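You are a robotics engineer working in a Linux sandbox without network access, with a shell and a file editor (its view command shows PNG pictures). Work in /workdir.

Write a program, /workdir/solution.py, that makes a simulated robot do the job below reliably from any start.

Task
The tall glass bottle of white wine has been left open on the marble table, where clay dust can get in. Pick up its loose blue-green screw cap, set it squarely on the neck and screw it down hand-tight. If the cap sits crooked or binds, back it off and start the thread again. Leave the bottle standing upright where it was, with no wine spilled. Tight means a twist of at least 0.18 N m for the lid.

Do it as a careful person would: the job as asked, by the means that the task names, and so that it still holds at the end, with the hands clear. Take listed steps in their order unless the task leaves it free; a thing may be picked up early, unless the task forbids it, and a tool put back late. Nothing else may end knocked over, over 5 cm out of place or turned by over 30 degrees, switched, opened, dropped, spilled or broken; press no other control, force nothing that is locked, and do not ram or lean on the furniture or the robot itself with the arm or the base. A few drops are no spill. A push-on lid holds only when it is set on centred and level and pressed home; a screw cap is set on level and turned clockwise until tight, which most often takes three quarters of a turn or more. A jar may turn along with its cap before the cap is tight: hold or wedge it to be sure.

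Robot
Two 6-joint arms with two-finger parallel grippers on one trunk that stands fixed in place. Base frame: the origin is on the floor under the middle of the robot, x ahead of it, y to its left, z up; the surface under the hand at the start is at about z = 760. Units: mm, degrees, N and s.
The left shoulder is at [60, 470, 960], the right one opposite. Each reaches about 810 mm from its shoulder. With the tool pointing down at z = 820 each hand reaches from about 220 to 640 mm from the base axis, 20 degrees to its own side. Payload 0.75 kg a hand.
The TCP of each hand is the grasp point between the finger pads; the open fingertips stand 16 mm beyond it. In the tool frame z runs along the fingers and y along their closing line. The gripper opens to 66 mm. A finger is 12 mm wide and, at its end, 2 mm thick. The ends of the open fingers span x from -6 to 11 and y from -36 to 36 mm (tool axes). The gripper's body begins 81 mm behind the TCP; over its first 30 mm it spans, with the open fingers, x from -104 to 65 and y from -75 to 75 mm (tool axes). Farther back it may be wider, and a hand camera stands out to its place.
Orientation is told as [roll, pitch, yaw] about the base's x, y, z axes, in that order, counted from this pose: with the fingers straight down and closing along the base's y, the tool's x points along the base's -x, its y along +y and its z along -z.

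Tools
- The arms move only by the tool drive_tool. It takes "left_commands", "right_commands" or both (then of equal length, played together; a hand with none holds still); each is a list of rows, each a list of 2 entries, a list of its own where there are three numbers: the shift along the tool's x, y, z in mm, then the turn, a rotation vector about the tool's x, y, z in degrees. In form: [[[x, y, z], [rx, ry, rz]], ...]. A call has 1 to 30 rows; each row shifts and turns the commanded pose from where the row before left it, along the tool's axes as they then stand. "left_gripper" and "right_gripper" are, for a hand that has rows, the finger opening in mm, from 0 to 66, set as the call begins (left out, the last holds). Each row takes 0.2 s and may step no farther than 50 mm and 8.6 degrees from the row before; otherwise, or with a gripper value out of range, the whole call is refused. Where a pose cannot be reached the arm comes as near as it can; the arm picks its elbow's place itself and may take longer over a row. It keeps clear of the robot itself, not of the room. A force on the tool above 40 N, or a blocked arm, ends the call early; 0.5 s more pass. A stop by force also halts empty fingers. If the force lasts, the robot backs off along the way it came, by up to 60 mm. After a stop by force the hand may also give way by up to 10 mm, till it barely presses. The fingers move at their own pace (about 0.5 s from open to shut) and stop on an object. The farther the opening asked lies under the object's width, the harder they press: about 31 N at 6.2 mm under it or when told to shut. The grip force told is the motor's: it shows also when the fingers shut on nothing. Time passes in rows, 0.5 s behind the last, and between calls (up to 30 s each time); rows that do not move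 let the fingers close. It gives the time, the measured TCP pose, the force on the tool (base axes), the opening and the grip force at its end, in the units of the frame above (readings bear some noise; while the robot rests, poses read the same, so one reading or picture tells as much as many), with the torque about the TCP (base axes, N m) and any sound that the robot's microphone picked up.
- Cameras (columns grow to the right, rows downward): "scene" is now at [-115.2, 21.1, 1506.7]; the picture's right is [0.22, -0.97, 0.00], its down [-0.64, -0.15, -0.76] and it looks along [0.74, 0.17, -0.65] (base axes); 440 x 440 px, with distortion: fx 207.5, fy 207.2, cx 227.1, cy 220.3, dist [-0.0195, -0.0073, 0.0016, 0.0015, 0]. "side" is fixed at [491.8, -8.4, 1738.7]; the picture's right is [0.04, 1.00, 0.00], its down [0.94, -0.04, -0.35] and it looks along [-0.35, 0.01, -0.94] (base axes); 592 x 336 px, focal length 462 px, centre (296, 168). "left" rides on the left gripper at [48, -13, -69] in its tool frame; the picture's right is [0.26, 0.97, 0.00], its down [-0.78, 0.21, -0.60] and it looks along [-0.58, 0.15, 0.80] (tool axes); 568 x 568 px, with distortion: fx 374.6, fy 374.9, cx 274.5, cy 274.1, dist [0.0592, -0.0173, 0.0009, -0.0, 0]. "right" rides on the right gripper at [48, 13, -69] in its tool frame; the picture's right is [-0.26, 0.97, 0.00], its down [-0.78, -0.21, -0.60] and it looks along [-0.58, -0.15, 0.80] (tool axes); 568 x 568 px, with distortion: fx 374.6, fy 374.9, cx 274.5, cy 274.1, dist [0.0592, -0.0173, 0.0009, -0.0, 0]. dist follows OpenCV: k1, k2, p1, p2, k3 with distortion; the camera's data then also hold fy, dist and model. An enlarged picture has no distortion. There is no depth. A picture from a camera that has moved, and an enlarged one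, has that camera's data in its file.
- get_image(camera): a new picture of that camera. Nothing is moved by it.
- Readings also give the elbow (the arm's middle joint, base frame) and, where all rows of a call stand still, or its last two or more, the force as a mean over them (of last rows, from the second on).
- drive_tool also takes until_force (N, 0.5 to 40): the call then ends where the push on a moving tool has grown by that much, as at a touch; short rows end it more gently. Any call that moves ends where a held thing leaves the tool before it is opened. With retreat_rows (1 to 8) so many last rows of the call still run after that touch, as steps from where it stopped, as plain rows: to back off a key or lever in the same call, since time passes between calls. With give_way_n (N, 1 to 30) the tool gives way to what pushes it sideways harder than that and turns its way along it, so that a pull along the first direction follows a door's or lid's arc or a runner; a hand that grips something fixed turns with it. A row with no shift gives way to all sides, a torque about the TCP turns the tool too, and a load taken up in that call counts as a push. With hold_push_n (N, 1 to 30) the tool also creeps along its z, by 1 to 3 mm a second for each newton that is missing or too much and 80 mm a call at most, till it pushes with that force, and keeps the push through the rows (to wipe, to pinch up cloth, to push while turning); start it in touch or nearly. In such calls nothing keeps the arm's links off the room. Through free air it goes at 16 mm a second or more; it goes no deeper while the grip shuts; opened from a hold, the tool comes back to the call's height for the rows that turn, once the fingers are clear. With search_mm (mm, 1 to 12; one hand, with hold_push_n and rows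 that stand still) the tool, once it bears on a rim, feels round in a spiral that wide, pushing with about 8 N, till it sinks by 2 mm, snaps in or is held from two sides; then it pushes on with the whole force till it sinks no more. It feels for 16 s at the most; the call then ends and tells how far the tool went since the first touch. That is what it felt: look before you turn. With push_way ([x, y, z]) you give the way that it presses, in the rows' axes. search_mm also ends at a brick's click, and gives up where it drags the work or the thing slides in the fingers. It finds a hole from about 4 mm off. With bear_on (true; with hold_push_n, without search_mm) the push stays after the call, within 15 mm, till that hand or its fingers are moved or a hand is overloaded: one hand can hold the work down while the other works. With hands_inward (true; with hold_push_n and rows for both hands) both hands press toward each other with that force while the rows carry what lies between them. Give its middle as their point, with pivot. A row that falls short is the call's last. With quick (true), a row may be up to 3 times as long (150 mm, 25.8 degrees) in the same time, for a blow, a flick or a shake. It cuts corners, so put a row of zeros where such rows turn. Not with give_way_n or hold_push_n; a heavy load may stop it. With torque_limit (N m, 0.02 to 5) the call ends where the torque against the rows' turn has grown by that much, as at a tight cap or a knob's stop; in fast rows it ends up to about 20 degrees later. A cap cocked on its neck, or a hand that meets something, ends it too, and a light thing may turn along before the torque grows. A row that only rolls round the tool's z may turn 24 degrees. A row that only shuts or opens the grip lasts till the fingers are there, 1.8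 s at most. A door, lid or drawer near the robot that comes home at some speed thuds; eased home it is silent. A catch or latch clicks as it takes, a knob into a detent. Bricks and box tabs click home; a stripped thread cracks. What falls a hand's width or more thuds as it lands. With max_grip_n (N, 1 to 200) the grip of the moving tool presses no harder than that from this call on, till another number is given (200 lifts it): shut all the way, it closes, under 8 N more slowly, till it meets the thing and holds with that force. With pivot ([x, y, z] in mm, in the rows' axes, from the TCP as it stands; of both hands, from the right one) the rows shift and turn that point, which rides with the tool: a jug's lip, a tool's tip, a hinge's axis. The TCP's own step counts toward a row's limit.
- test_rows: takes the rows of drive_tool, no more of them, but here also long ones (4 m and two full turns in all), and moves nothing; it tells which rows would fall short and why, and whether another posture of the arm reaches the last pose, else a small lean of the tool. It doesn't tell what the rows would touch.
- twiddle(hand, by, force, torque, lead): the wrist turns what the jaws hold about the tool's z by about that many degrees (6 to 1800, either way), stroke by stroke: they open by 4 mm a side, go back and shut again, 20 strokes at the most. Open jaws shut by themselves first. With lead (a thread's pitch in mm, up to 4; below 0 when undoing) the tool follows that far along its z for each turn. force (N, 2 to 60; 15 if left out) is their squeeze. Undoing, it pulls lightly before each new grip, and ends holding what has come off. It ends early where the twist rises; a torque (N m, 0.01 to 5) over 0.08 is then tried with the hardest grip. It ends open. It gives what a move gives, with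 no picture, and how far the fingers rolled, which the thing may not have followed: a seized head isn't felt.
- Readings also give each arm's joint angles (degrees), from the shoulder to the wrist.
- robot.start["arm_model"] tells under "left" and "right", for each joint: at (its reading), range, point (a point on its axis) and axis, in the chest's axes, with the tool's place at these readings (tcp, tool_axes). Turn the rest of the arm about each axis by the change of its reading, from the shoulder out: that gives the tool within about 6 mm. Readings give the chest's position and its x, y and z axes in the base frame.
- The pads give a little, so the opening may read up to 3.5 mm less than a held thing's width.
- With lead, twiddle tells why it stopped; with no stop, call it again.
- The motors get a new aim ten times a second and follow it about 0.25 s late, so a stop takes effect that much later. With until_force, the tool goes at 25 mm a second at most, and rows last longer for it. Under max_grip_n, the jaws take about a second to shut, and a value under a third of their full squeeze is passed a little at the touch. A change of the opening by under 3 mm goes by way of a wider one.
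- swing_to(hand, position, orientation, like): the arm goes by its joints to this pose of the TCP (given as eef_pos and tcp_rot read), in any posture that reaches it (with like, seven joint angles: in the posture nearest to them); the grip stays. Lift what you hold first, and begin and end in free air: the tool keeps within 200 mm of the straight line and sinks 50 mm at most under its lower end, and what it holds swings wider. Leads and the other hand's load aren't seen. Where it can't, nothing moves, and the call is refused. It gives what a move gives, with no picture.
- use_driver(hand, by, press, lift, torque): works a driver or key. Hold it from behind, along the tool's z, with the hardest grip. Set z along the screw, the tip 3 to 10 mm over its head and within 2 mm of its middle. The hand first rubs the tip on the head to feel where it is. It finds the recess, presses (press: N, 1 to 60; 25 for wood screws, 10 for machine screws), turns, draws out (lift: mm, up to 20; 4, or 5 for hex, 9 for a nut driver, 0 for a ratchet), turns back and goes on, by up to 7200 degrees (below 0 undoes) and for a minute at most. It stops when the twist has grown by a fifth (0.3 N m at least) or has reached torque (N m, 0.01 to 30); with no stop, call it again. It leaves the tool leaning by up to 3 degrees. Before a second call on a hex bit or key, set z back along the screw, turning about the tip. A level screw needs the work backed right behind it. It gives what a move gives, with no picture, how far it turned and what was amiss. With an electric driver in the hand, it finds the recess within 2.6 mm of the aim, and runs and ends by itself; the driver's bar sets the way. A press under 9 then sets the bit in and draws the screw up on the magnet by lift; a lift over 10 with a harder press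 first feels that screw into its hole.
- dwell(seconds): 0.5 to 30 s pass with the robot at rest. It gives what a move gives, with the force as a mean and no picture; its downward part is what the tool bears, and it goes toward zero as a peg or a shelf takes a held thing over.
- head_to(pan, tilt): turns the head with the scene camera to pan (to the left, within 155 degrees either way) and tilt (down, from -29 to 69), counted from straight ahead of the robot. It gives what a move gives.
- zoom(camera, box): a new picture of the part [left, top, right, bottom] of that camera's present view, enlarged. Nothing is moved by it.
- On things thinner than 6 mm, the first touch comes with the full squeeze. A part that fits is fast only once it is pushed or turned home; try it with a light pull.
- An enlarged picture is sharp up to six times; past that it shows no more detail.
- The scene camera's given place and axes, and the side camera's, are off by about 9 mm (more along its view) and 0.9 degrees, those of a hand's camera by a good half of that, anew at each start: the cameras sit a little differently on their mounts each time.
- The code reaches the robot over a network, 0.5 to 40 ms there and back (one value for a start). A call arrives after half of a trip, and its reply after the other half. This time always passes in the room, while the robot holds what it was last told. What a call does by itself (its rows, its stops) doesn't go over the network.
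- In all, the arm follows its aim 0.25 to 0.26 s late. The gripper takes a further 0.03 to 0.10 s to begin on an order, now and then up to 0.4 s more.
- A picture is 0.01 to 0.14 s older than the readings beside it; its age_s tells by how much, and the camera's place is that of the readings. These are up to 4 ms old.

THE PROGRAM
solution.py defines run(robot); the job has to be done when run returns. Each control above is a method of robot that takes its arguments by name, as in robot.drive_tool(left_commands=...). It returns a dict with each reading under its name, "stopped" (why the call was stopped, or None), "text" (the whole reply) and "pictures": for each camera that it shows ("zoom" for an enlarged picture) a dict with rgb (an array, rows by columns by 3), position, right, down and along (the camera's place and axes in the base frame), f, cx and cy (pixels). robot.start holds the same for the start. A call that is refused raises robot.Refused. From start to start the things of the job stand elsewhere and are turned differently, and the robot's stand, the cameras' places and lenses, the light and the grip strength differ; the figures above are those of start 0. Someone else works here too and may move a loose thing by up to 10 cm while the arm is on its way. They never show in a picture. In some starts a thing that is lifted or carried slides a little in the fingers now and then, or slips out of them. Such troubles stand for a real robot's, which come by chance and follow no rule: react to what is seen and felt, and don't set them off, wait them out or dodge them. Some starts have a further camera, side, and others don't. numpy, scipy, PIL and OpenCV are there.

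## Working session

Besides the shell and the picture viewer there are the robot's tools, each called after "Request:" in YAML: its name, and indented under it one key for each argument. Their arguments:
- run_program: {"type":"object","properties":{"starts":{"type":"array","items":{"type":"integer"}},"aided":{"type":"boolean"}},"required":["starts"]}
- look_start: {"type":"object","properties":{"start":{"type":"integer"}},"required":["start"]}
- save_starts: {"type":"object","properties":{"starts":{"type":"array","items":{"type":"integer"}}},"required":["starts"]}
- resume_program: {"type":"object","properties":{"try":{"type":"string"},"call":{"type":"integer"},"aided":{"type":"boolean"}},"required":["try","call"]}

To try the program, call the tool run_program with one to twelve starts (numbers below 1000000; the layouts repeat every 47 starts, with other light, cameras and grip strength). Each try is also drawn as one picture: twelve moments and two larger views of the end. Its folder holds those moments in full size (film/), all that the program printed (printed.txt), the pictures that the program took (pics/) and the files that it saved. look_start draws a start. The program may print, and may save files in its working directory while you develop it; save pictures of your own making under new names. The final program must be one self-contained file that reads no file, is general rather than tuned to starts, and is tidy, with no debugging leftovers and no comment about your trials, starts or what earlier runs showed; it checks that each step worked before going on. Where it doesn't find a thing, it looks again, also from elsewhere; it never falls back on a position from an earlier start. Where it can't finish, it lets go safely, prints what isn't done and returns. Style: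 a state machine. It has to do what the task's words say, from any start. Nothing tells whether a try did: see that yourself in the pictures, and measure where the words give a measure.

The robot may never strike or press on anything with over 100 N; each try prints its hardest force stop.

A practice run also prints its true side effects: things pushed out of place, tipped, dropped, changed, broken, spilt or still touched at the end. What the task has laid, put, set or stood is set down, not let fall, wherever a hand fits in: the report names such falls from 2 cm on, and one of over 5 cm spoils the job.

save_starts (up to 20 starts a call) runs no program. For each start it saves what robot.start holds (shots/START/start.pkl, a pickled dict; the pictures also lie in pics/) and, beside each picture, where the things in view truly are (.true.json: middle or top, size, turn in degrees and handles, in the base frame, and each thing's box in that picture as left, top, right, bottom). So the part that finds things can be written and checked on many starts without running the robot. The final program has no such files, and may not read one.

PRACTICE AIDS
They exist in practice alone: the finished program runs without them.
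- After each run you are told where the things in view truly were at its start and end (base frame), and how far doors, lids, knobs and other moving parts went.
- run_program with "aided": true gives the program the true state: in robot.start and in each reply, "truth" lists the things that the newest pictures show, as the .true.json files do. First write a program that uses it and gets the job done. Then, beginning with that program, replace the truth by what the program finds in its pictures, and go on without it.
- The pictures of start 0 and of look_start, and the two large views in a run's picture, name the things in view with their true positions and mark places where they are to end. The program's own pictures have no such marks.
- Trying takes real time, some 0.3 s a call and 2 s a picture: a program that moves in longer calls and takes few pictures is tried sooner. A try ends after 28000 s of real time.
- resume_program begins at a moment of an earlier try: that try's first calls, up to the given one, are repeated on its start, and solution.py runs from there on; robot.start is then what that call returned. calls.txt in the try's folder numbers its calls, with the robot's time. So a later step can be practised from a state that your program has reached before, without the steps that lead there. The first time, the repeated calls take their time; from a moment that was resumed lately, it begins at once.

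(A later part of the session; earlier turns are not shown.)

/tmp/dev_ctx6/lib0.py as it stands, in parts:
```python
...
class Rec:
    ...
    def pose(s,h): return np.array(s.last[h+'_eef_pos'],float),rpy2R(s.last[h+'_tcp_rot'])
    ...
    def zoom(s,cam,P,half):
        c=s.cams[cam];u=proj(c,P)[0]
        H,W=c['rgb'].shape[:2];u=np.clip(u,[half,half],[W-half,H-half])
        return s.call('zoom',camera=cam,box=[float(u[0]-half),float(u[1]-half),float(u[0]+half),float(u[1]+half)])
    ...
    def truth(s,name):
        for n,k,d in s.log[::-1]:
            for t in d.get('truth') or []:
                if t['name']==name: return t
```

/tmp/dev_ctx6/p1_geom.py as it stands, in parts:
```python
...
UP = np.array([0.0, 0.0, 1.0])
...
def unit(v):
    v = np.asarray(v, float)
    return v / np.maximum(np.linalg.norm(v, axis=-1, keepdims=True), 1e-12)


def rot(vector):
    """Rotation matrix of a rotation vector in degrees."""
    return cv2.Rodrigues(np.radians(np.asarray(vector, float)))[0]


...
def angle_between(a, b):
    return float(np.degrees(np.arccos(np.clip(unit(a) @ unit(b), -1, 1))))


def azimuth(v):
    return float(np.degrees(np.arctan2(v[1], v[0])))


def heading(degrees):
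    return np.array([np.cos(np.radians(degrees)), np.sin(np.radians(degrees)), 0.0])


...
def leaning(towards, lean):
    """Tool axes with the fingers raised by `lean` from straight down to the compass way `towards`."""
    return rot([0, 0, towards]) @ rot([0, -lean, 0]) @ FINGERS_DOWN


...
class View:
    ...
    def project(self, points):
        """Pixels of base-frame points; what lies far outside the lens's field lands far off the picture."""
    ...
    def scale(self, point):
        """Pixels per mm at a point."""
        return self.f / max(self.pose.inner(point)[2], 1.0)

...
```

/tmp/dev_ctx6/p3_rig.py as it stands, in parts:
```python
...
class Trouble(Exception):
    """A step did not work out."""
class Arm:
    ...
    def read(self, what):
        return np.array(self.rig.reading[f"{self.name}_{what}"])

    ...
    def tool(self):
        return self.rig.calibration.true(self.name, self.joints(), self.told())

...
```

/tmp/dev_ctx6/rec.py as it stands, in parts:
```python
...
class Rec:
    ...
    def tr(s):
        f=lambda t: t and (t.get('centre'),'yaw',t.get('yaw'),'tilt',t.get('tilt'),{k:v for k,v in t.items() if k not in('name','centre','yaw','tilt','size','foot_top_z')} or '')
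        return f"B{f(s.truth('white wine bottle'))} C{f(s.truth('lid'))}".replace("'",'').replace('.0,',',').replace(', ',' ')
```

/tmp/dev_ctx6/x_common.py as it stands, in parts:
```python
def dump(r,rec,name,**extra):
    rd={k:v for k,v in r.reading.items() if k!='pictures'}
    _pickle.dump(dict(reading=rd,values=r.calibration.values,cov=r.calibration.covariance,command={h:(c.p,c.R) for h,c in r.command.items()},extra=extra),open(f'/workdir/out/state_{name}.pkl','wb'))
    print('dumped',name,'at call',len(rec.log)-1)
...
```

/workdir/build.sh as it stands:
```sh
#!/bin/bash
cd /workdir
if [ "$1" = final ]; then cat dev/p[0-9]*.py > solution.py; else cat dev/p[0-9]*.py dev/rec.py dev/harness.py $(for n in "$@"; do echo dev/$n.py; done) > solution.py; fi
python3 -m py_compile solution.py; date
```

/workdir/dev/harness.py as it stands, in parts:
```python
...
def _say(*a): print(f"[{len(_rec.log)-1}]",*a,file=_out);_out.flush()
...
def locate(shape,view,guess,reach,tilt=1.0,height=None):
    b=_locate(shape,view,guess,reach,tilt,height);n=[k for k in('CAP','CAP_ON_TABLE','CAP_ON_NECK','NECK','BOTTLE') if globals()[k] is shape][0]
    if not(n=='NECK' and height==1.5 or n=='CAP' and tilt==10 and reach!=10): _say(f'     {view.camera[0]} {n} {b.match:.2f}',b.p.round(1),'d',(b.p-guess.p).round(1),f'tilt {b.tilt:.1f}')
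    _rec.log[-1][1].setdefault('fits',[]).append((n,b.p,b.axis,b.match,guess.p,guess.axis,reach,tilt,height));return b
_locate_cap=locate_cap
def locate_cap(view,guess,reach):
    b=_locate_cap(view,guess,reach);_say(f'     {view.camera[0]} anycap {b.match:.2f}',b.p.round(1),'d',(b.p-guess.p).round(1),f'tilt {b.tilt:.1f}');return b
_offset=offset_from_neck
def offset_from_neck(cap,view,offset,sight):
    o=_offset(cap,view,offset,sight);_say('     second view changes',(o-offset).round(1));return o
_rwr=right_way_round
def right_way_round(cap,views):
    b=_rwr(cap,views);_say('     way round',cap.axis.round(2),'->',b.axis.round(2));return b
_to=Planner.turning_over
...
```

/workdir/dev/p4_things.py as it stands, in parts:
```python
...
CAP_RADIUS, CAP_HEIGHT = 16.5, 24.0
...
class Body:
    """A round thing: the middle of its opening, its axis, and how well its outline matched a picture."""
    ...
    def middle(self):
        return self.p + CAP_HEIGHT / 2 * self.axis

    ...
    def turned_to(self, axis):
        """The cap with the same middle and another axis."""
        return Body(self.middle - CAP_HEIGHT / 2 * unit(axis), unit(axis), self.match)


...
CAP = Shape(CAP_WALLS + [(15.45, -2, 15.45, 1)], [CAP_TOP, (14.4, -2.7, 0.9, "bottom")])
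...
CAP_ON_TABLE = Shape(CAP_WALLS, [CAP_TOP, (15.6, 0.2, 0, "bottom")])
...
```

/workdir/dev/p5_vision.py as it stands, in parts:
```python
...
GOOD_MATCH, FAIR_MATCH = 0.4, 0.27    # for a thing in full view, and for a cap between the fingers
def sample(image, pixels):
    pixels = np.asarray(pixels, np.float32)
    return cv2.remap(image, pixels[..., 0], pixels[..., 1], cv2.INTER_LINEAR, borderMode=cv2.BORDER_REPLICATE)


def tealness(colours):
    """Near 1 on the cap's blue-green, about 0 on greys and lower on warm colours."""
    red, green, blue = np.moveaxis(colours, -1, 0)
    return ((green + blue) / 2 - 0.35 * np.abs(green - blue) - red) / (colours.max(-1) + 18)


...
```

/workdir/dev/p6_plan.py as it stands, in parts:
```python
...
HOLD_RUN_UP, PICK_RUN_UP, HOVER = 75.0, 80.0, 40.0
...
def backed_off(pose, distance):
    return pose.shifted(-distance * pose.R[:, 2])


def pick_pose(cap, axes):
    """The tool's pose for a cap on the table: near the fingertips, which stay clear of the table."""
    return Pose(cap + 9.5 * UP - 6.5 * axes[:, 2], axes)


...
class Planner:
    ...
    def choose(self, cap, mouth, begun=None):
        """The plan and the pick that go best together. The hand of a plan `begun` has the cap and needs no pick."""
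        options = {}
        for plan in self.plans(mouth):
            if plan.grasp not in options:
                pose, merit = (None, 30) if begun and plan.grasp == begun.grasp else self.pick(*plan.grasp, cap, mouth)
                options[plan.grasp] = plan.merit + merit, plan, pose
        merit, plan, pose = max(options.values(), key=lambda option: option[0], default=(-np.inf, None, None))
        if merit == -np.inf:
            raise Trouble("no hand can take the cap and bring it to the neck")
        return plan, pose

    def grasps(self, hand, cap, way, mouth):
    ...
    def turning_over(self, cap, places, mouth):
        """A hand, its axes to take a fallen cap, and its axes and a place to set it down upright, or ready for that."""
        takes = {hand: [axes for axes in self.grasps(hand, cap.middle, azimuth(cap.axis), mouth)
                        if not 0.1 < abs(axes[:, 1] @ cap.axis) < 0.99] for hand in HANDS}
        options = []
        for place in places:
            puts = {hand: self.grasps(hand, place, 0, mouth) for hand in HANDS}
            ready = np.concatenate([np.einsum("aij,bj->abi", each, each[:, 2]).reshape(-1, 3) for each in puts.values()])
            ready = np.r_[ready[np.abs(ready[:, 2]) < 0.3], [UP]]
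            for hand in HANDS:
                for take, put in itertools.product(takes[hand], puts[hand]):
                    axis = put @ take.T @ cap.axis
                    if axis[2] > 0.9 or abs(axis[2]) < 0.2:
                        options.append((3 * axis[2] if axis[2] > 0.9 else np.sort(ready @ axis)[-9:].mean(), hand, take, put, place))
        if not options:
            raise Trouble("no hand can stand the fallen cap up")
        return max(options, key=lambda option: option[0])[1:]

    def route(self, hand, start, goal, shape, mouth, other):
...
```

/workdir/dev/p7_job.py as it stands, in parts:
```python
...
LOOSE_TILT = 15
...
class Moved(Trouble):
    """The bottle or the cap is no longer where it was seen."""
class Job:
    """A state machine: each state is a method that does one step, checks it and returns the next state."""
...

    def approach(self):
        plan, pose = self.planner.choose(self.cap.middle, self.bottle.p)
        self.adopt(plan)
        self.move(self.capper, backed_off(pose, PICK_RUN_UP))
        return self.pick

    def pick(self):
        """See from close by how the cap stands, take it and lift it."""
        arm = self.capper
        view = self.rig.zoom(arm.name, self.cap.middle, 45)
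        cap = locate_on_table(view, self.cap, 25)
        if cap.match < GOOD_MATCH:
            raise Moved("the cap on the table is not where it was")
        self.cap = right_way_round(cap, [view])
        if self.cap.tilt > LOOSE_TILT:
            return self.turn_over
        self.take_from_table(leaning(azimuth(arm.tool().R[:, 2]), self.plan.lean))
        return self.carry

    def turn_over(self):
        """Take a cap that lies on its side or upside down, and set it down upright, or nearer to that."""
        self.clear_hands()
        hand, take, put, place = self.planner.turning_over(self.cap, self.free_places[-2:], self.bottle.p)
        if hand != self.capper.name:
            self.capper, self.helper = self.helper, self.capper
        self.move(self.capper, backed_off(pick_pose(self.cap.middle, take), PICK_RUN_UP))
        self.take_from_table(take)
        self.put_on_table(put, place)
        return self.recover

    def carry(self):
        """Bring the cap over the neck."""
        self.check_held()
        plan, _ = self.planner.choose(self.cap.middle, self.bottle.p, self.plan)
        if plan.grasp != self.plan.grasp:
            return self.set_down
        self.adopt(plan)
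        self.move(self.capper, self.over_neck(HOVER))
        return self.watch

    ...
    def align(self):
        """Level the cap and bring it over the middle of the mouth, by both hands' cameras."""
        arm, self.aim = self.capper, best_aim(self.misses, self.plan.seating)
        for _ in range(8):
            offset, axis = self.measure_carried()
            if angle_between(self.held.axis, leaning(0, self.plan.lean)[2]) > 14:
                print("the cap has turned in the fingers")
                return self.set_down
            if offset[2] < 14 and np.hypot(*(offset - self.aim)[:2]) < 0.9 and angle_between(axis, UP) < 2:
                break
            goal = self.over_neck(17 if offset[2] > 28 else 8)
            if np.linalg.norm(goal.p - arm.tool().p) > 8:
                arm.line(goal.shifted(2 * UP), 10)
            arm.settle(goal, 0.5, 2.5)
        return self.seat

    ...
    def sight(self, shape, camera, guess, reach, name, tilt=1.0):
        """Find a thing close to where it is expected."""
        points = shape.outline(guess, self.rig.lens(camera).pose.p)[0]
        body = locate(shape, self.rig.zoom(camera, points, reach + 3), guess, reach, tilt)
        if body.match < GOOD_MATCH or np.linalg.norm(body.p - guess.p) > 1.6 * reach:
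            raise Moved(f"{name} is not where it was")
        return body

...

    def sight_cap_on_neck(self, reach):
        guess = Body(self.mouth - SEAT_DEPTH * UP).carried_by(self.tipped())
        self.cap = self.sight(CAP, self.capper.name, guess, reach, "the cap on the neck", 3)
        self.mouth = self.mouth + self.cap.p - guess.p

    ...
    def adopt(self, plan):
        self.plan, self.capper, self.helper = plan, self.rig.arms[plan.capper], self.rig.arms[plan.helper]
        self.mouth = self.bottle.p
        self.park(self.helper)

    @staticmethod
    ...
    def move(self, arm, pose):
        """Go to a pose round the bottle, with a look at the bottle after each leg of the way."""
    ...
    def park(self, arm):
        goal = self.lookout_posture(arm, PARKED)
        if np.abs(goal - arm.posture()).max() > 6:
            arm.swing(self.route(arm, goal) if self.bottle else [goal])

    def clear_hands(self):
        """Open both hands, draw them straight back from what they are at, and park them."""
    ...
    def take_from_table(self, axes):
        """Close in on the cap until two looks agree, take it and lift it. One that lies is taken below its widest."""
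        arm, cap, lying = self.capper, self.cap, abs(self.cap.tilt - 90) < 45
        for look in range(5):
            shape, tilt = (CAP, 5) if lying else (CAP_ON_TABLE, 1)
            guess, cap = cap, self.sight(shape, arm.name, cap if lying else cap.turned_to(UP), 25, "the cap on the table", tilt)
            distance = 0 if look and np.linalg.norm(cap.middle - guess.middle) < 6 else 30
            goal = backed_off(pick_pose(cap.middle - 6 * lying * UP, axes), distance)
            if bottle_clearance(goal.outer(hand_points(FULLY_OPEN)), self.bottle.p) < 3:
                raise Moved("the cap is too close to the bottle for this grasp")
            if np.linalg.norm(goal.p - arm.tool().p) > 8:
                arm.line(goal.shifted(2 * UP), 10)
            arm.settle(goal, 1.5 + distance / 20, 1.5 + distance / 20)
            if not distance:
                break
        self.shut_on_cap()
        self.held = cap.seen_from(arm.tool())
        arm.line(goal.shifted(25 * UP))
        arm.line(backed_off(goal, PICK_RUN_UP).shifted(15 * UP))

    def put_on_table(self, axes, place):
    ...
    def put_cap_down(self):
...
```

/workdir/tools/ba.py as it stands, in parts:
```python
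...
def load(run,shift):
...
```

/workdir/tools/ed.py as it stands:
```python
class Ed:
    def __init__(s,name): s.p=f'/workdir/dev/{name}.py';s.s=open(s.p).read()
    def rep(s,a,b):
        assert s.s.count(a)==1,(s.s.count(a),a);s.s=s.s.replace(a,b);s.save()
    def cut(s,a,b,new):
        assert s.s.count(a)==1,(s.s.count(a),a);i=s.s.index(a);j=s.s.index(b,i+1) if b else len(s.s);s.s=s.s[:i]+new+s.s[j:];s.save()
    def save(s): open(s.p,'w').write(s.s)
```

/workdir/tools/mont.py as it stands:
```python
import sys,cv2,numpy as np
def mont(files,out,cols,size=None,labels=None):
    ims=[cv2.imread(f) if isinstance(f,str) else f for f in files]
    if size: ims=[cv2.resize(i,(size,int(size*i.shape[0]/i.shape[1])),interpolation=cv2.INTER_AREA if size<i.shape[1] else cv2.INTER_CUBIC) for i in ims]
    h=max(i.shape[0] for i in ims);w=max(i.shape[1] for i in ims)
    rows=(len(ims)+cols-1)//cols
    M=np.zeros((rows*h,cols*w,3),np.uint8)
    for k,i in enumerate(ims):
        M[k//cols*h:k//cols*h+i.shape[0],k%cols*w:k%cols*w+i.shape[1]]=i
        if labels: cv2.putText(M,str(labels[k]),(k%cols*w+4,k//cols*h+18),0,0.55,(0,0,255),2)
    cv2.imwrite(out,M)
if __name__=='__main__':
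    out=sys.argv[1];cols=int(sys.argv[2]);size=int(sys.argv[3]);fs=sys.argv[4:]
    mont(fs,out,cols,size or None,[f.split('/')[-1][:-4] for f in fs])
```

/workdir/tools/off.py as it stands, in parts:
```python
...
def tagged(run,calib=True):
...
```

View /workdir/out/a.png

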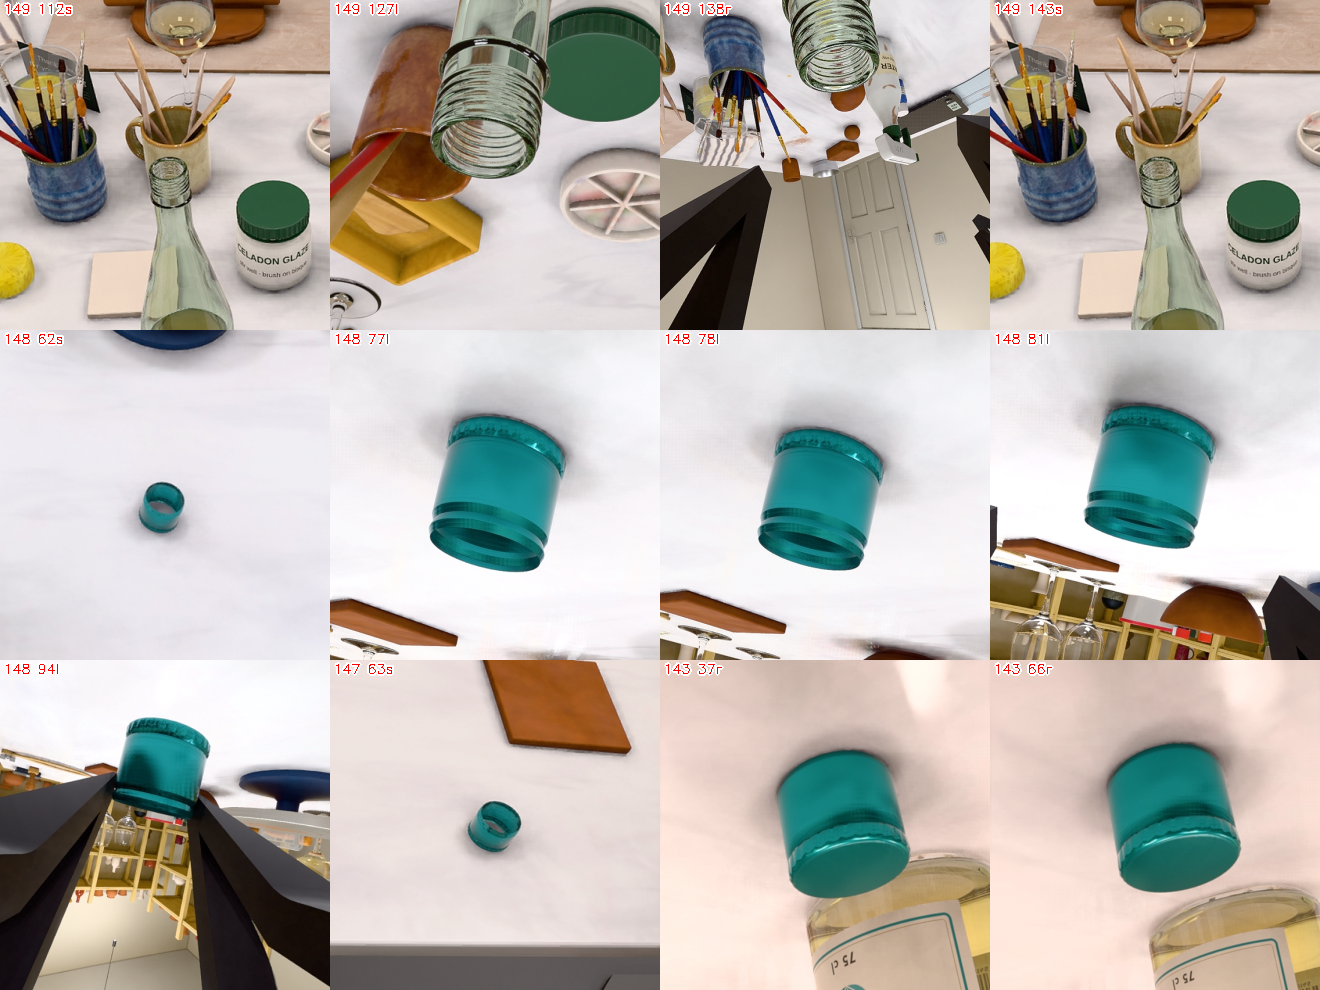

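```bash
cd /workdir && cat > tools/t2.py <<'E'
exec(open('/workdir/tools/off.py').read())
import os
data=[]
for run in sorted(glob.glob('runs/03[12]_start*'))+sorted(glob.glob('runs/02[89]_start*'))+sorted(glob.glob('runs/030_start*')):
    run=run[5:]
    if not os.path.exists(f'runs/{run}/cal.pkl'): continue
    L,V,c=tagged(run);n=0
    for v in V:
        F=L[v.k][1].get('fits',[])
        if F and F[0][0]=='CAP_ON_TABLE' and n<(2 if run[:3]!='032' else 9):
            n+=1;t=v.truth.get('lid');data.append(('table',run,v.k,v,F[0],t and t.get('tilt')))
        if F and len(F)==7 and F[0][0]=='CAP' and F[0][6]==14 and F[0][7]==10:
            data.append(('neck',run,v.k,v,max(F,key=lambda f:f[3]),None))
for d in data: d[3].last=None
pickle.dump(data,open('/tmp/capdata.pkl','wb'));print(len(data),Counter(d[0] for d in data))
E
python3 tools/t2.py
cat > tools/t3.py <<'E'
exec(open('/workdir/tools/off.py').read())
data=pickle.load(open('/tmp/capdata.pkl','rb'))
def colour(cap,view):
    side=unit(np.cross(cap.axis,view.pose.p-cap.middle));up=unit(np.cross(side,view.pose.p-cap.middle))
    grid=np.array(list(itertools.product(np.linspace(-1,1,7),repeat=2)))
    return (tealness(sample(view.rgb.astype(np.float32),view.project([cap.middle+9*grid@[side,up]])))>0.3).mean()
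for kind,run,k,v,f,tilt in data:
    if kind=='neck': print(run,k,v.camera,round(f[3],2),round(colour(Body(f[1],f[2]),v),2))
E
python3 tools/t3.py | awk '{printf "%s | ", $0} NR%4==0{print ""}'
```

```text
309 Counter({'neck': 186, 'table': 123})
031_start142 225 scene 0.8 1.0 | 031_start143 240 scene 0.79 1.0 | 031_start144 211 scene 0.77 1.0 | 031_start145 212 scene 0.73 1.0 | 
031_start147 218 scene 0.59 1.0 | 031_start148 222 scene 0.7 1.0 | 031_start149 229 scene 0.71 1.0 | 031_start150 215 scene 0.78 1.0 | 
031_start151 241 scene 0.57 1.0 | 031_start152 217 scene 0.82 1.0 | 031_start153 230 scene 0.72 1.0 | 031_start154 228 scene 0.7 1.0 | 
032_start149 60 scene 0.33 0.0 | 032_start149 64 scene 0.32 0.0 | 032_start149 68 scene 0.31 0.0 | 032_start149 72 scene 0.32 0.0 | 
032_start149 75 left 0.42 0.0 | 032_start149 86 scene 0.33 0.0 | 032_start149 90 scene 0.29 0.0 | 032_start149 94 scene 0.29 0.0 | 
032_start149 98 scene 0.33 0.0 | 032_start149 101 left 0.43 0.0 | 032_start149 112 scene 0.32 0.0 | 032_start149 116 scene 0.29 0.0 | 
032_start149 120 scene 0.31 0.0 | 032_start149 124 scene 0.33 0.0 | 032_start149 127 left 0.42 0.0 | 032_start149 143 scene 0.32 0.0 | 
032_start149 147 scene 0.31 0.0 | 032_start149 151 scene 0.3 0.0 | 032_start149 155 scene 0.3 0.0 | 032_start149 158 left 0.42 0.0 | 
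032_start149 169 scene 0.32 0.0 | 032_start149 173 scene 0.31 0.0 | 032_start149 177 scene 0.31 0.0 | 032_start149 181 scene 0.32 0.0 | 
032_start149 184 left 0.42 0.0 | 032_start149 200 scene 0.32 0.0 | 032_start149 204 scene 0.3 0.0 | 032_start149 208 scene 0.31 0.0 | 
032_start149 212 scene 0.33 0.0 | 032_start149 215 left 0.42 0.0 | 030_start140 29 scene 0.33 0.0 | 030_start140 34 scene 0.33 0.0 | 
030_start140 39 scene 0.3 0.0 | 030_start140 44 scene 0.33 0.0 | 030_start140 48 left 0.21 0.02 | 030_start140 51 right 0.13 0.0 | 
030_start140 54 left 0.01 0.0 | 030_start140 57 right 0.0 0.0 | 030_start140 60 left 0.24 0.0 | 030_start140 63 right 0.2 0.0 | 
030_start140 66 left 0.0 0.0 | 030_start140 69 right 0.0 0.0 | 030_start140 73 scene 0.31 0.0 | 030_start140 78 scene 0.33 0.0 | 
030_start140 83 scene 0.31 0.0 | 030_start140 88 scene 0.34 0.0 | 030_start140 92 left 0.22 0.0 | 030_start140 95 right 0.11 0.0 | 
030_start140 98 left 0.03 0.0 | 030_start140 101 right 0.0 0.0 | 030_start140 104 left 0.24 0.0 | 030_start140 107 right 0.21 0.0 | 
030_start140 110 left 0.0 0.0 | 030_start140 113 right 0.0 0.0 | 030_start140 117 scene 0.34 0.0 | 030_start140 122 scene 0.34 0.0 | 
030_start140 127 scene 0.3 0.0 | 030_start140 132 scene 0.33 0.0 | 030_start140 136 left 0.21 0.0 | 030_start140 139 right 0.11 0.0 | 
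030_start140 142 left 0.0 0.0 | 030_start140 145 right 0.0 0.0 | 030_start140 148 left 0.26 0.0 | 030_start140 151 right 0.19 0.0 | 
030_start140 154 left 0.0 0.0 | 030_start140 157 right 0.0 0.0 | 030_start140 161 scene 0.32 0.0 | 030_start140 166 scene 0.35 0.0 | 
030_start140 171 scene 0.31 0.0 | 030_start140 176 scene 0.33 0.0 | 030_start140 180 left 0.21 0.0 | 030_start140 183 right 0.14 0.0 | 
030_start140 186 left 0.04 0.0 | 030_start140 189 right 0.04 0.0 | 030_start140 192 left 0.28 0.0 | 030_start140 195 right 0.2 0.0 | 
030_start140 198 left 0.0 0.0 | 030_start140 201 right 0.0 0.0 | 030_start140 205 scene 0.32 0.0 | 030_start140 210 scene 0.34 0.0 | 
030_start140 215 scene 0.31 0.0 | 030_start140 220 scene 0.32 0.0 | 030_start140 224 left 0.21 0.0 | 030_start140 227 right 0.13 0.0 | 
030_start140 230 left 0.0 0.0 | 030_start140 233 right 0.0 0.0 | 030_start140 236 left 0.25 0.0 | 030_start140 239 right 0.21 0.0 | 
030_start140 242 left 0.0 0.0 | 030_start140 245 right 0.0 0.0 | 030_start140 249 scene 0.34 0.0 | 030_start140 254 scene 0.33 0.0 | 
030_start140 259 scene 0.3 0.0 | 030_start140 264 scene 0.34 0.0 | 030_start140 268 left 0.21 0.0 | 030_start140 271 right 0.11 0.0 | 
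030_start140 274 left 0.04 0.0 | 030_start140 277 right 0.04 0.0 | 030_start140 280 left 0.25 0.0 | 030_start140 283 right 0.2 0.0 | 
030_start140 286 left 0.0 0.0 | 030_start140 289 right 0.0 0.0 | 030_start140 293 scene 0.33 0.0 | 030_start140 298 scene 0.32 0.0 | 
030_start140 303 scene 0.31 0.0 | 030_start140 308 scene 0.33 0.0 | 030_start140 312 left 0.22 0.0 | 030_start140 315 right 0.12 0.0 | 
030_start140 318 left 0.04 0.0 | 030_start140 321 right 0.0 0.0 | 030_start140 324 left 0.27 0.0 | 030_start140 327 right 0.2 0.0 | 
030_start140 330 left 0.0 0.0 | 030_start140 333 right 0.0 0.0 | 030_start140 337 scene 0.34 0.0 | 030_start140 342 scene 0.34 0.0 | 
030_start140 347 scene 0.3 0.0 | 030_start140 352 scene 0.32 0.0 | 030_start140 356 left 0.22 0.0 | 030_start140 359 right 0.13 0.0 | 
030_start140 362 left 0.0 0.0 | 030_start140 365 right 0.0 0.0 | 030_start140 368 left 0.26 0.0 | 030_start140 371 right 0.2 0.0 | 
030_start140 374 left 0.0 0.0 | 030_start140 377 right 0.0 0.0 | 030_start140 381 scene 0.33 0.0 | 030_start140 386 scene 0.32 0.0 | 
030_start140 391 scene 0.31 0.0 | 030_start140 396 scene 0.32 0.0 | 030_start140 400 left 0.22 0.0 | 030_start140 403 right 0.11 0.0 | 
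030_start140 406 left 0.0 0.0 | 030_start140 409 right 0.05 0.0 | 030_start140 412 left 0.25 0.0 | 030_start140 415 right 0.2 0.0 | 
030_start140 418 left 0.0 0.0 | 030_start140 421 right 0.0 0.0 | 030_start140 425 scene 0.33 0.0 | 030_start140 430 scene 0.32 0.0 | 
030_start140 435 scene 0.3 0.0 | 030_start140 440 scene 0.34 0.0 | 030_start140 444 left 0.22 0.0 | 030_start140 447 right 0.11 0.0 | 
030_start140 450 left 0.01 0.0 | 030_start140 453 right 0.0 0.0 | 030_start140 456 left 0.25 0.0 | 030_start140 459 right 0.2 0.0 | 
030_start140 462 left 0.0 0.0 | 030_start140 465 right 0.0 0.0 | 030_start140 469 scene 0.33 0.0 | 030_start140 474 scene 0.35 0.0 | 
030_start140 479 scene 0.33 0.0 | 030_start140 484 scene 0.32 0.0 | 030_start140 488 left 0.22 0.0 | 030_start140 491 right 0.11 0.0 | 
030_start140 494 left 0.03 0.0 | 030_start140 497 right 0.04 0.0 | 030_start140 500 left 0.25 0.0 | 030_start140 503 right 0.21 0.0 | 
030_start140 506 left 0.0 0.0 | 030_start140 509 right 0.0 0.0 | 030_start140 513 scene 0.33 0.0 | 030_start140 518 scene 0.33 0.0 | 
030_start140 523 scene 0.3 0.0 | 030_start140 528 scene 0.32 0.0 | 030_start140 532 left 0.22 0.0 | 030_start140 535 right 0.09 0.0 | 
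030_start140 538 left 0.07 0.0 | 030_start140 541 right 0.0 0.0 | 030_start140 544 left 0.25 0.0 | 030_start140 547 right 0.19 0.0 | 
030_start140 550 left 0.0 0.0 | 030_start140 553 right 0.0 0.0 | 
```

```bash
cd /workdir && cat > tools/t4.py <<'E'
exec(open('/workdir/tools/off.py').read())
data=pickle.load(open('/tmp/capdata.pkl','rb'))
def feats(cap,view):
    cap=cap.turned_to(cap.axis*np.sign((view.pose.p-cap.middle)@cap.axis))
    side=unit(np.cross(cap.axis,view.pose.p-cap.middle));front=np.cross(side,cap.axis)
    grid=np.array(list(itertools.product(np.linspace(-1,1,11),repeat=2)))
    end=cap.p+CAP_HEIGHT*cap.axis+7*grid@[side,front]
    g=cv2.GaussianBlur(view.rgb.astype(np.float32),(0,0),0.3*view.scale(cap.p))
    c=sample(g,view.project([end]))[0]
    lo,hi=np.percentile(c[:,1],[10,90]);t=tealness(c)
    return (hi-lo)/(hi+10),np.percentile(t,10)
rows=[]
for kind,run,k,v,f,tilt in data:
    if kind!='table': continue
    g=Body(f[4],f[5]);a=Body(f[1],f[2],f[3])
    b=locate(CAP,v,g.turned_to(-UP),f[6],1,f[8])
    el=90-angle_between(v.pose.p-a.middle,UP)
    rows.append((tilt or 0,v.camera=='scene',run,k,el,a.match,b.match,*feats(a,v),*feats(b,v)))
for sc in (0,1):
    A=np.array([r[4:] for r in rows if r[0]<90 and r[1]==sc]);print('upright scene' if sc else 'upright hand',len(A));print(np.percentile(A,[0,10,50,90,100],axis=0))
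    print('  max b-a',np.sort(A[:,2]-A[:,1])[-5:])
for r in rows:
    if r[0]>90: print(r[:4],np.round(r[4:],2))
E
python3 tools/t4.py
```

```text
upright hand 69
[[17.39  0.32  0.41  0.04  0.04  0.04  0.27]
 [24.08  0.62  0.42  0.08  0.28  0.06  0.38]
 [29.18  0.68  0.46  0.17  0.46  0.2   0.52]
 [30.55  0.71  0.48  0.25  0.56  0.36  0.59]
 [31.3   0.72  0.5   0.35  0.65  0.5   0.67]]
  max b-a [-0.18 -0.18 -0.17 -0.17  0.14]
upright scene 43
[[53.96  0.75  0.58  0.09  0.74  0.1   0.74]
 [54.89  0.75  0.62  0.13  0.76  0.14  0.76]
 [55.74  0.78  0.72  0.18  0.79  0.2   0.79]
 [56.64  0.79  0.73  0.21  0.8   0.23  0.8 ]
 [57.12  0.8   0.75  0.29  0.8   0.3   0.81]]
  max b-a [-0.04 -0.04 -0.04 -0.04 -0.03]
(180, True, '032_start147', 60) [49.82  0.53  0.74  0.53  0.67  0.5   0.44]
(180, True, '032_start147', 63) [49.82  0.52  0.74  0.53  0.66  0.5   0.45]
(180, True, '032_start147', 66) [49.83  0.53  0.74  0.53  0.67  0.51  0.45]
(180, True, '032_start147', 69) [49.83  0.53  0.74  0.53  0.67  0.51  0.45]
(180, True, '032_start147', 72) [49.83  0.53  0.75  0.53  0.67  0.51  0.44]
(180, True, '032_start148', 62) [54.49  0.58  0.72  0.46 -0.01  0.46 -0.01]
(180, False, '032_start148', 77) [21.86  0.45  0.64  0.57  0.68  0.63  0.64]
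(180, False, '032_start148', 78) [20.83  0.46  0.64  0.52  0.68  0.65  0.63]
(180, False, '032_start148', 81) [17.39  0.46  0.62  0.4   0.72  0.49  0.66]
```

```bash
cd /workdir && cp -r dev /tmp/dev_ctx7 && cat > /tmp/e.py <<'E'
exec(open('/workdir/tools/ed.py').read())
e=Ed('p5_vision')
e.cut('def locate_cap(','def offset_from_neck(','''def colours_across(view, middle, normal, half):
    """The colours on a square patch that faces along `normal`, softened a little."""
    side = unit(np.cross(normal, view.pose.R[:, 1]))
    grid = np.array(list(itertools.product(np.linspace(-half, half, 11), repeat=2)))
    colours = cv2.GaussianBlur(view.rgb.astype(np.float32), (0, 0), min(0.3 * view.scale(middle), 8))
    return sample(colours, view.project([middle + grid @ [side, np.cross(side, unit(normal))]]))[0]


def locate_cap(view, guess, reach):
    """The best fit of a cap that may have tilted by some tens of degrees. Green glass alone does not pass for it."""
    axes = [guess.axis] + [rot(22 * heading(way)) @ guess.axis for way in range(0, 360, 60)]
    fits = [locate(CAP, view, guess.turned_to(axis), reach, 10) for axis in axes]
    cap = max(fits, key=lambda cap: cap.match + 0.03 * (cap is fits[0]))
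    return cap if np.median(tealness(colours_across(view, cap.middle, view.pose.p - cap.middle, 9))) > 0.3 else Body(guess.p)


def locate_on_table(view, guess, reach, height=None):
    """The best fit of a cap on the table: upright, upside down or on its side."""
    upright = locate(CAP_ON_TABLE, view, guess.turned_to(UP), reach, 1, height)
    if upright.match > 0.6:
        return upright
    inverted = locate(CAP, view, guess.turned_to(-UP), reach, 1, height)
    lying = max((locate(CAP, view, guess.turned_to(heading(way)), reach, 10, height) for way in range(0, 180, 30)),
                key=lambda cap: cap.match)
    lying = locate(CAP, view, lying.turned_to(lying.axis * [1, 1, 0]), 3, 1)
    return max(upright, inverted, right_way_round(lying, view), key=lambda cap: cap.match)


def right_way_round(cap, view):
    """Tell a cap's ends apart by the one in view: the top is evenly coloured, the hollow is not."""
    cap = cap.turned_to(cap.axis * np.sign((view.pose.p - cap.middle) @ cap.axis))
    dark, light = np.percentile(colours_across(view, cap.p + CAP_HEIGHT * cap.axis, cap.axis, 7)[:, 1], [10, 90])
    return cap.turned_to(-cap.axis) if light - dark > 0.42 * (light + 10) else cap


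''')
e=Ed('p6_plan')
e.rep('''        merit, plan, pose = max(options.values(), key=lambda option: option[0], default=(-np.inf, None, None))
        if merit == -np.inf:
            raise Trouble("no hand can take the cap and bring it to the neck")
        return plan, pose
''','''        if not options:
            raise Trouble("no hand reaches the neck")
        return max(options.values(), key=lambda option: option[0])[1:]
''')
e.rep('''        """The plan and the pick that go best together. The hand of a plan `begun` has the cap and needs no pick."""''',
'''        """The plan and the pick, if any, that go best together. The hand of a plan `begun` already has the cap."""''')
e.rep('''        """A hand, its axes to take a fallen cap, and its axes and a place to set it down upright, or ready for that."""''',
'''        """A hand, its axes to take the cap, and its axes and a place to set it down upright, or ready for that.
        Places from which the cap can be brought to the neck come first."""''')
e.rep('''        for place in places:
            puts =''','''        for place in places:
            handy = self.choose(place, mouth)[1] is not None
            puts =''')
e.rep('''                        options.append((3 * axis[2] if axis[2] > 0.9 else np.sort(ready @ axis)[-9:].mean(), hand, take, put, place))
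        if not options:
            raise Trouble("no hand can stand the fallen cap up")''','''                        merit = 3 * axis[2] if axis[2] > 0.9 else np.sort(ready @ axis)[-9:].mean()
                        options.append((merit + handy, hand, take, put, place))
        if not options:
            raise Trouble("no hand can move the fallen cap")''')
e=Ed('p7_job')
e.cut('    def approach(self):','    def carry(self):','''    def approach(self):
        """Bring the capper to the cap, or else the helper, to pass it on."""
        plan, pose = self.planner.choose(self.cap.middle, self.bottle.p)
        self.adopt(plan)
        if pose is None:
            self.lead_with(plan.helper)
            pose, _ = self.planner.pick(plan.helper, plan.lean, self.cap.middle, self.bottle.p)
        if pose is None:
            return self.turn_over
        self.move(self.capper, backed_off(pose, PICK_RUN_UP))
        return self.pick

    def pick(self):
        """See from close by how the cap stands, take it and lift it."""
        arm = self.capper
        self.cap = locate_on_table(self.rig.zoom(arm.name, self.cap.middle, 45), self.cap, 25)
        if self.cap.match < GOOD_MATCH:
            raise Moved("the cap on the table is not where it was")
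        if self.cap.tilt > LOOSE_TILT or arm.name != self.plan.capper:
            return self.turn_over
        self.take_from_table(leaning(azimuth(arm.tool().R[:, 2]), self.plan.lean))
        return self.carry

    def turn_over(self):
        """Take a cap that has fallen over or stands awkwardly, and set it down upright, or nearer to that."""
        self.clear_hands()
        hand, take, put, place = self.planner.turning_over(self.cap, self.free_places, self.bottle.p)
        self.lead_with(hand)
        self.move(self.capper, backed_off(pick_pose(self.cap.middle, take), PICK_RUN_UP))
        self.take_from_table(take)
        self.put_on_table(put, place)
        return self.recover

''')
e.rep('''        self.plan, self.capper, self.helper = plan, self.rig.arms[plan.capper], self.rig.arms[plan.helper]
        self.mouth = self.bottle.p
        self.park(self.helper)
''','''        self.plan, self.mouth = plan, self.bottle.p
        self.lead_with(plan.capper)

    def lead_with(self, hand):
        self.capper, self.helper = sorted(self.rig.arms.values(), key=lambda arm: arm.name != hand)
        self.park(self.helper)
''')
e.rep('''            shape, tilt = (CAP, 5) if lying else (CAP_ON_TABLE, 1)
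            guess, cap = cap, self.sight(shape, arm.name, cap if lying else cap.turned_to(UP), 25, "the cap on the table", tilt)
''','''            shape = CAP_ON_TABLE if cap.tilt < 45 else CAP
            guess, cap = cap, self.sight(shape, arm.name, cap, 25, "the cap on the table", 5 if lying else 1)
''')
e=Ed('harness')
e.rep('''def right_way_round(cap,views):
    b=_rwr(cap,views);''','''def right_way_round(cap,view):
    b=_rwr(cap,view);''')
E
python3 /tmp/e.py && grep -n "free_places\|planner.choose" dev/p7_job.py; cat runs/032_start148/calls.txt | sed -n 50,60p; cat runs/032_start147/calls.txt | sed -n 48,58p; cat dev/resume.py; grep -n "RECOVER" runs/032_start14[78]/diag.txt | head -3
```

```text
33:        self.free_places = []
73:                self.free_places.append(np.r_[(bottle.p if self.on_neck else cap.middle)[:2], TABLE + CAP_HEIGHT / 2])
79:        plan, pose = self.planner.choose(self.cap.middle, self.bottle.p)
103:        hand, take, put, place = self.planner.turning_over(self.cap, self.free_places, self.bottle.p)
113:        plan, _ = self.planner.choose(self.cap.middle, self.bottle.p, self.plan)
518:        picks = [(*self.planner.pick(self.capper.name, self.plan.lean, place, self.bottle.p), place) for place in self.free_places]
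50 38.9 s drive_tool
51 38.9 s get_image
52 42.8 s drive_tool
53 42.8 s zoom
54 44.6 s drive_tool
55 45.7 s drive_tool
56 48.0 s drive_tool
57 48.8 s drive_tool
58 51.1 s drive_tool
59 53.9 s drive_tool
60 53.9 s zoom
48 39.1 s drive_tool
49 39.1 s get_image
50 42.9 s drive_tool
51 43.0 s zoom
52 44.7 s drive_tool
53 45.9 s drive_tool
54 48.2 s drive_tool
55 48.9 s drive_tool
56 50.4 s drive_tool
57 53.2 s drive_tool
58 53.2 s zoom

_run0=run
def run(robot):
    print('start keys',list(robot.start))
    for k,v in {'stopped': None, 't': 0.0, 'left_eef_pos': [264.0, 120.2, 1162.6], 'left_tcp_rot': [0.6, 0.4, 0.0], 'left_contact_force': [0.3, -0.9, 1.0], 'left_torque': [-0.01, -0.03, 0.02], 'left_gripper_width': 65.9, 'left_gripper_force': 0.1, 'left_joint angles': [59.7, 15.2, 0.0, 49.4, 0.1, 116.1, 59.6], 'left_elbow': [131.4, 351.5, 1235.1], 'right_eef_pos': [273.2, -98.0, 1162.4], 'right_tcp_rot': [-0.6, 0.4, 0.0], 'right_contact_force': [-1.7, -2.2, -2.7], 'right_torque': [0.07, -0.04, 0.04], 'right_gripper_width': 66.1, 'right_gripper_force': 0.1, 'right_joint angles': [60.2, 22.6, 0.0, 37.9, 0.1, 120.2, 60.1], 'right_elbow': [144.7, -319.0, 1215.4], 'chest position': [-0.0, -0.1, 959.7], 'chest axes': [[1.0, 0.0, 0.0], [0.0, 1.0, 0.0], [0.0, 0.0, 1.0]], 'head pan, tilt': [-8.4, 56.8], 'arm_model': {'left': {'at': [59.69, 15.24, 0.0, 49.38, 0.1, 116.1, 59.64], 'range': [[-175.0, 175.0], [-104.0, 70.0], [0.0, 0.0], [2.0, 178.0], [-175.0, 175.0], [-105.0, 126.0], [-175.0, 175.0]], 'point': [[60.0, 470.0, -48.0], [60.0, 470.0, 0.0], [60.0, 470.0, 0.0], [128.8, 352.3, 273.8], [220.0, 196.3, 359.5], [265.6, 118.3, 402.4], [264.8, 119.4, 297.6]], 'axis': [[0.0, 0.0, -1.0], [0.8633, 0.5047, 0.0], [0.0, 0.0, 0.0], [0.8633, 0.5047, 0.0], [-0.456, 0.78, -0.4286], [0.8637, 0.5041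, -0.0016], [0.0077, -0.0101, 0.9999]], 'slides': [False, False, False, False, False, False, False], 'tcp': [264.1, 120.3, 202.6], 'tool_axes': [[-1.0, 0.0008, 0.0069], [0.0008, 0.9999, 0.0101], [-0.0069, 0.0101, -0.9999]]}, 'right': {'at': [60.17, 22.58, 0.0, 37.89, 0.08, 120.24, 60.12], 'range': [[-175.0, 175.0], [-104.0, 70.0], [0.0, 0.0], [2.0, 178.0], [-175.0, 175.0], [-105.0, 126.0], [-175.0, 175.0]], 'point': [[60.0, -470.0, -48.1], [60.0, -470.0, 0.0], [60.0, -470.0, 0.0], [144.7, -322.4, 254.1], [231.2, -171.4, 352.7], [274.5, -96.0, 402.0], [273.8, -97.0, 297.3]], 'axis': [[0.0, 0.0, 1.0], [-0.8675, 0.4975, 0.0], [0.0, 0.0, 0.0], [-0.8675, 0.4975, 0.0], [0.4329, 0.7548, 0.4929], [-0.8678, 0.4969, 0.0011], [-0.0071, -0.0101, -0.9999]], 'slides': [False, False, False, False, False, False, False], 'tcp': [273.2, -98.0, 202.3], 'tool_axes': [[-1.0, -0.0007, 0.0063], [-0.0008, 0.9999, -0.0101], [-0.0063, -0.0101, -0.9999]]}}}.items(): robot.start.setdefault(k,v)
    _run0(robot)
runs/032_start147/diag.txt:24:[54] RECOVER t=48 B([388 191 908.0] yaw -158 tilt 0 ) C([315 -430 772.0] yaw -146 tilt 180 )
runs/032_start147/diag.txt:37:[60] RECOVER t=53 B([388 191 908.0] yaw -158 tilt 0 ) C([315 -430 772.0] yaw -146 tilt 180 )
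runs/032_start147/diag.txt:50:[63] RECOVER t=53 B([388 191 908.0] yaw -158 tilt 0 ) C([315 -430 772.0] yaw -146 tilt 180 )
```

```bash
cd /workdir && cat > /tmp/e.py <<'E'
exec(open('/workdir/tools/ed.py').read())
e=Ed('p7_job')
e.rep('''        if plan.grasp != self.plan.grasp:
            return self.set_down
''','''        if plan.grasp != (self.capper.name, self.plan.lean) or self.held_askew():
            return self.set_down
''')
e.rep('''            if angle_between(self.held.axis, leaning(0, self.plan.lean)[2]) > 14:
''','''            if self.held_askew():
''')
e.rep('''    def sight_cap_on_neck(self, reach):''','''    def held_askew(self):
        return angle_between(self.held.axis, leaning(0, self.plan.lean)[2]) > LOOSE_TILT

    def sight_cap_on_neck(self, reach):''')
E
python3 /tmp/e.py
cat > dev/flip.py <<'E'

_lot=locate_on_table;_flip={'n':0}
def locate_on_table(view,guess,reach,height=None):
    b=_lot(view,guess,reach,height)
    if reach==25:
        _flip['n']+=1;_say('     on table',round(b.match,2),b.middle.round(1),b.axis.round(2))
        if _flip['n']<=2: _say('   INJECT flip');b=b.turned_to(-b.axis)
    return b
MOST_VISITS=8
def _stop(self): _say('STOP',_rec.tr());self.put_cap_down();self.clear_hands()
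Job.watch=_stop
E
./build.sh flip
```

```text
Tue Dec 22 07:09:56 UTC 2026
```

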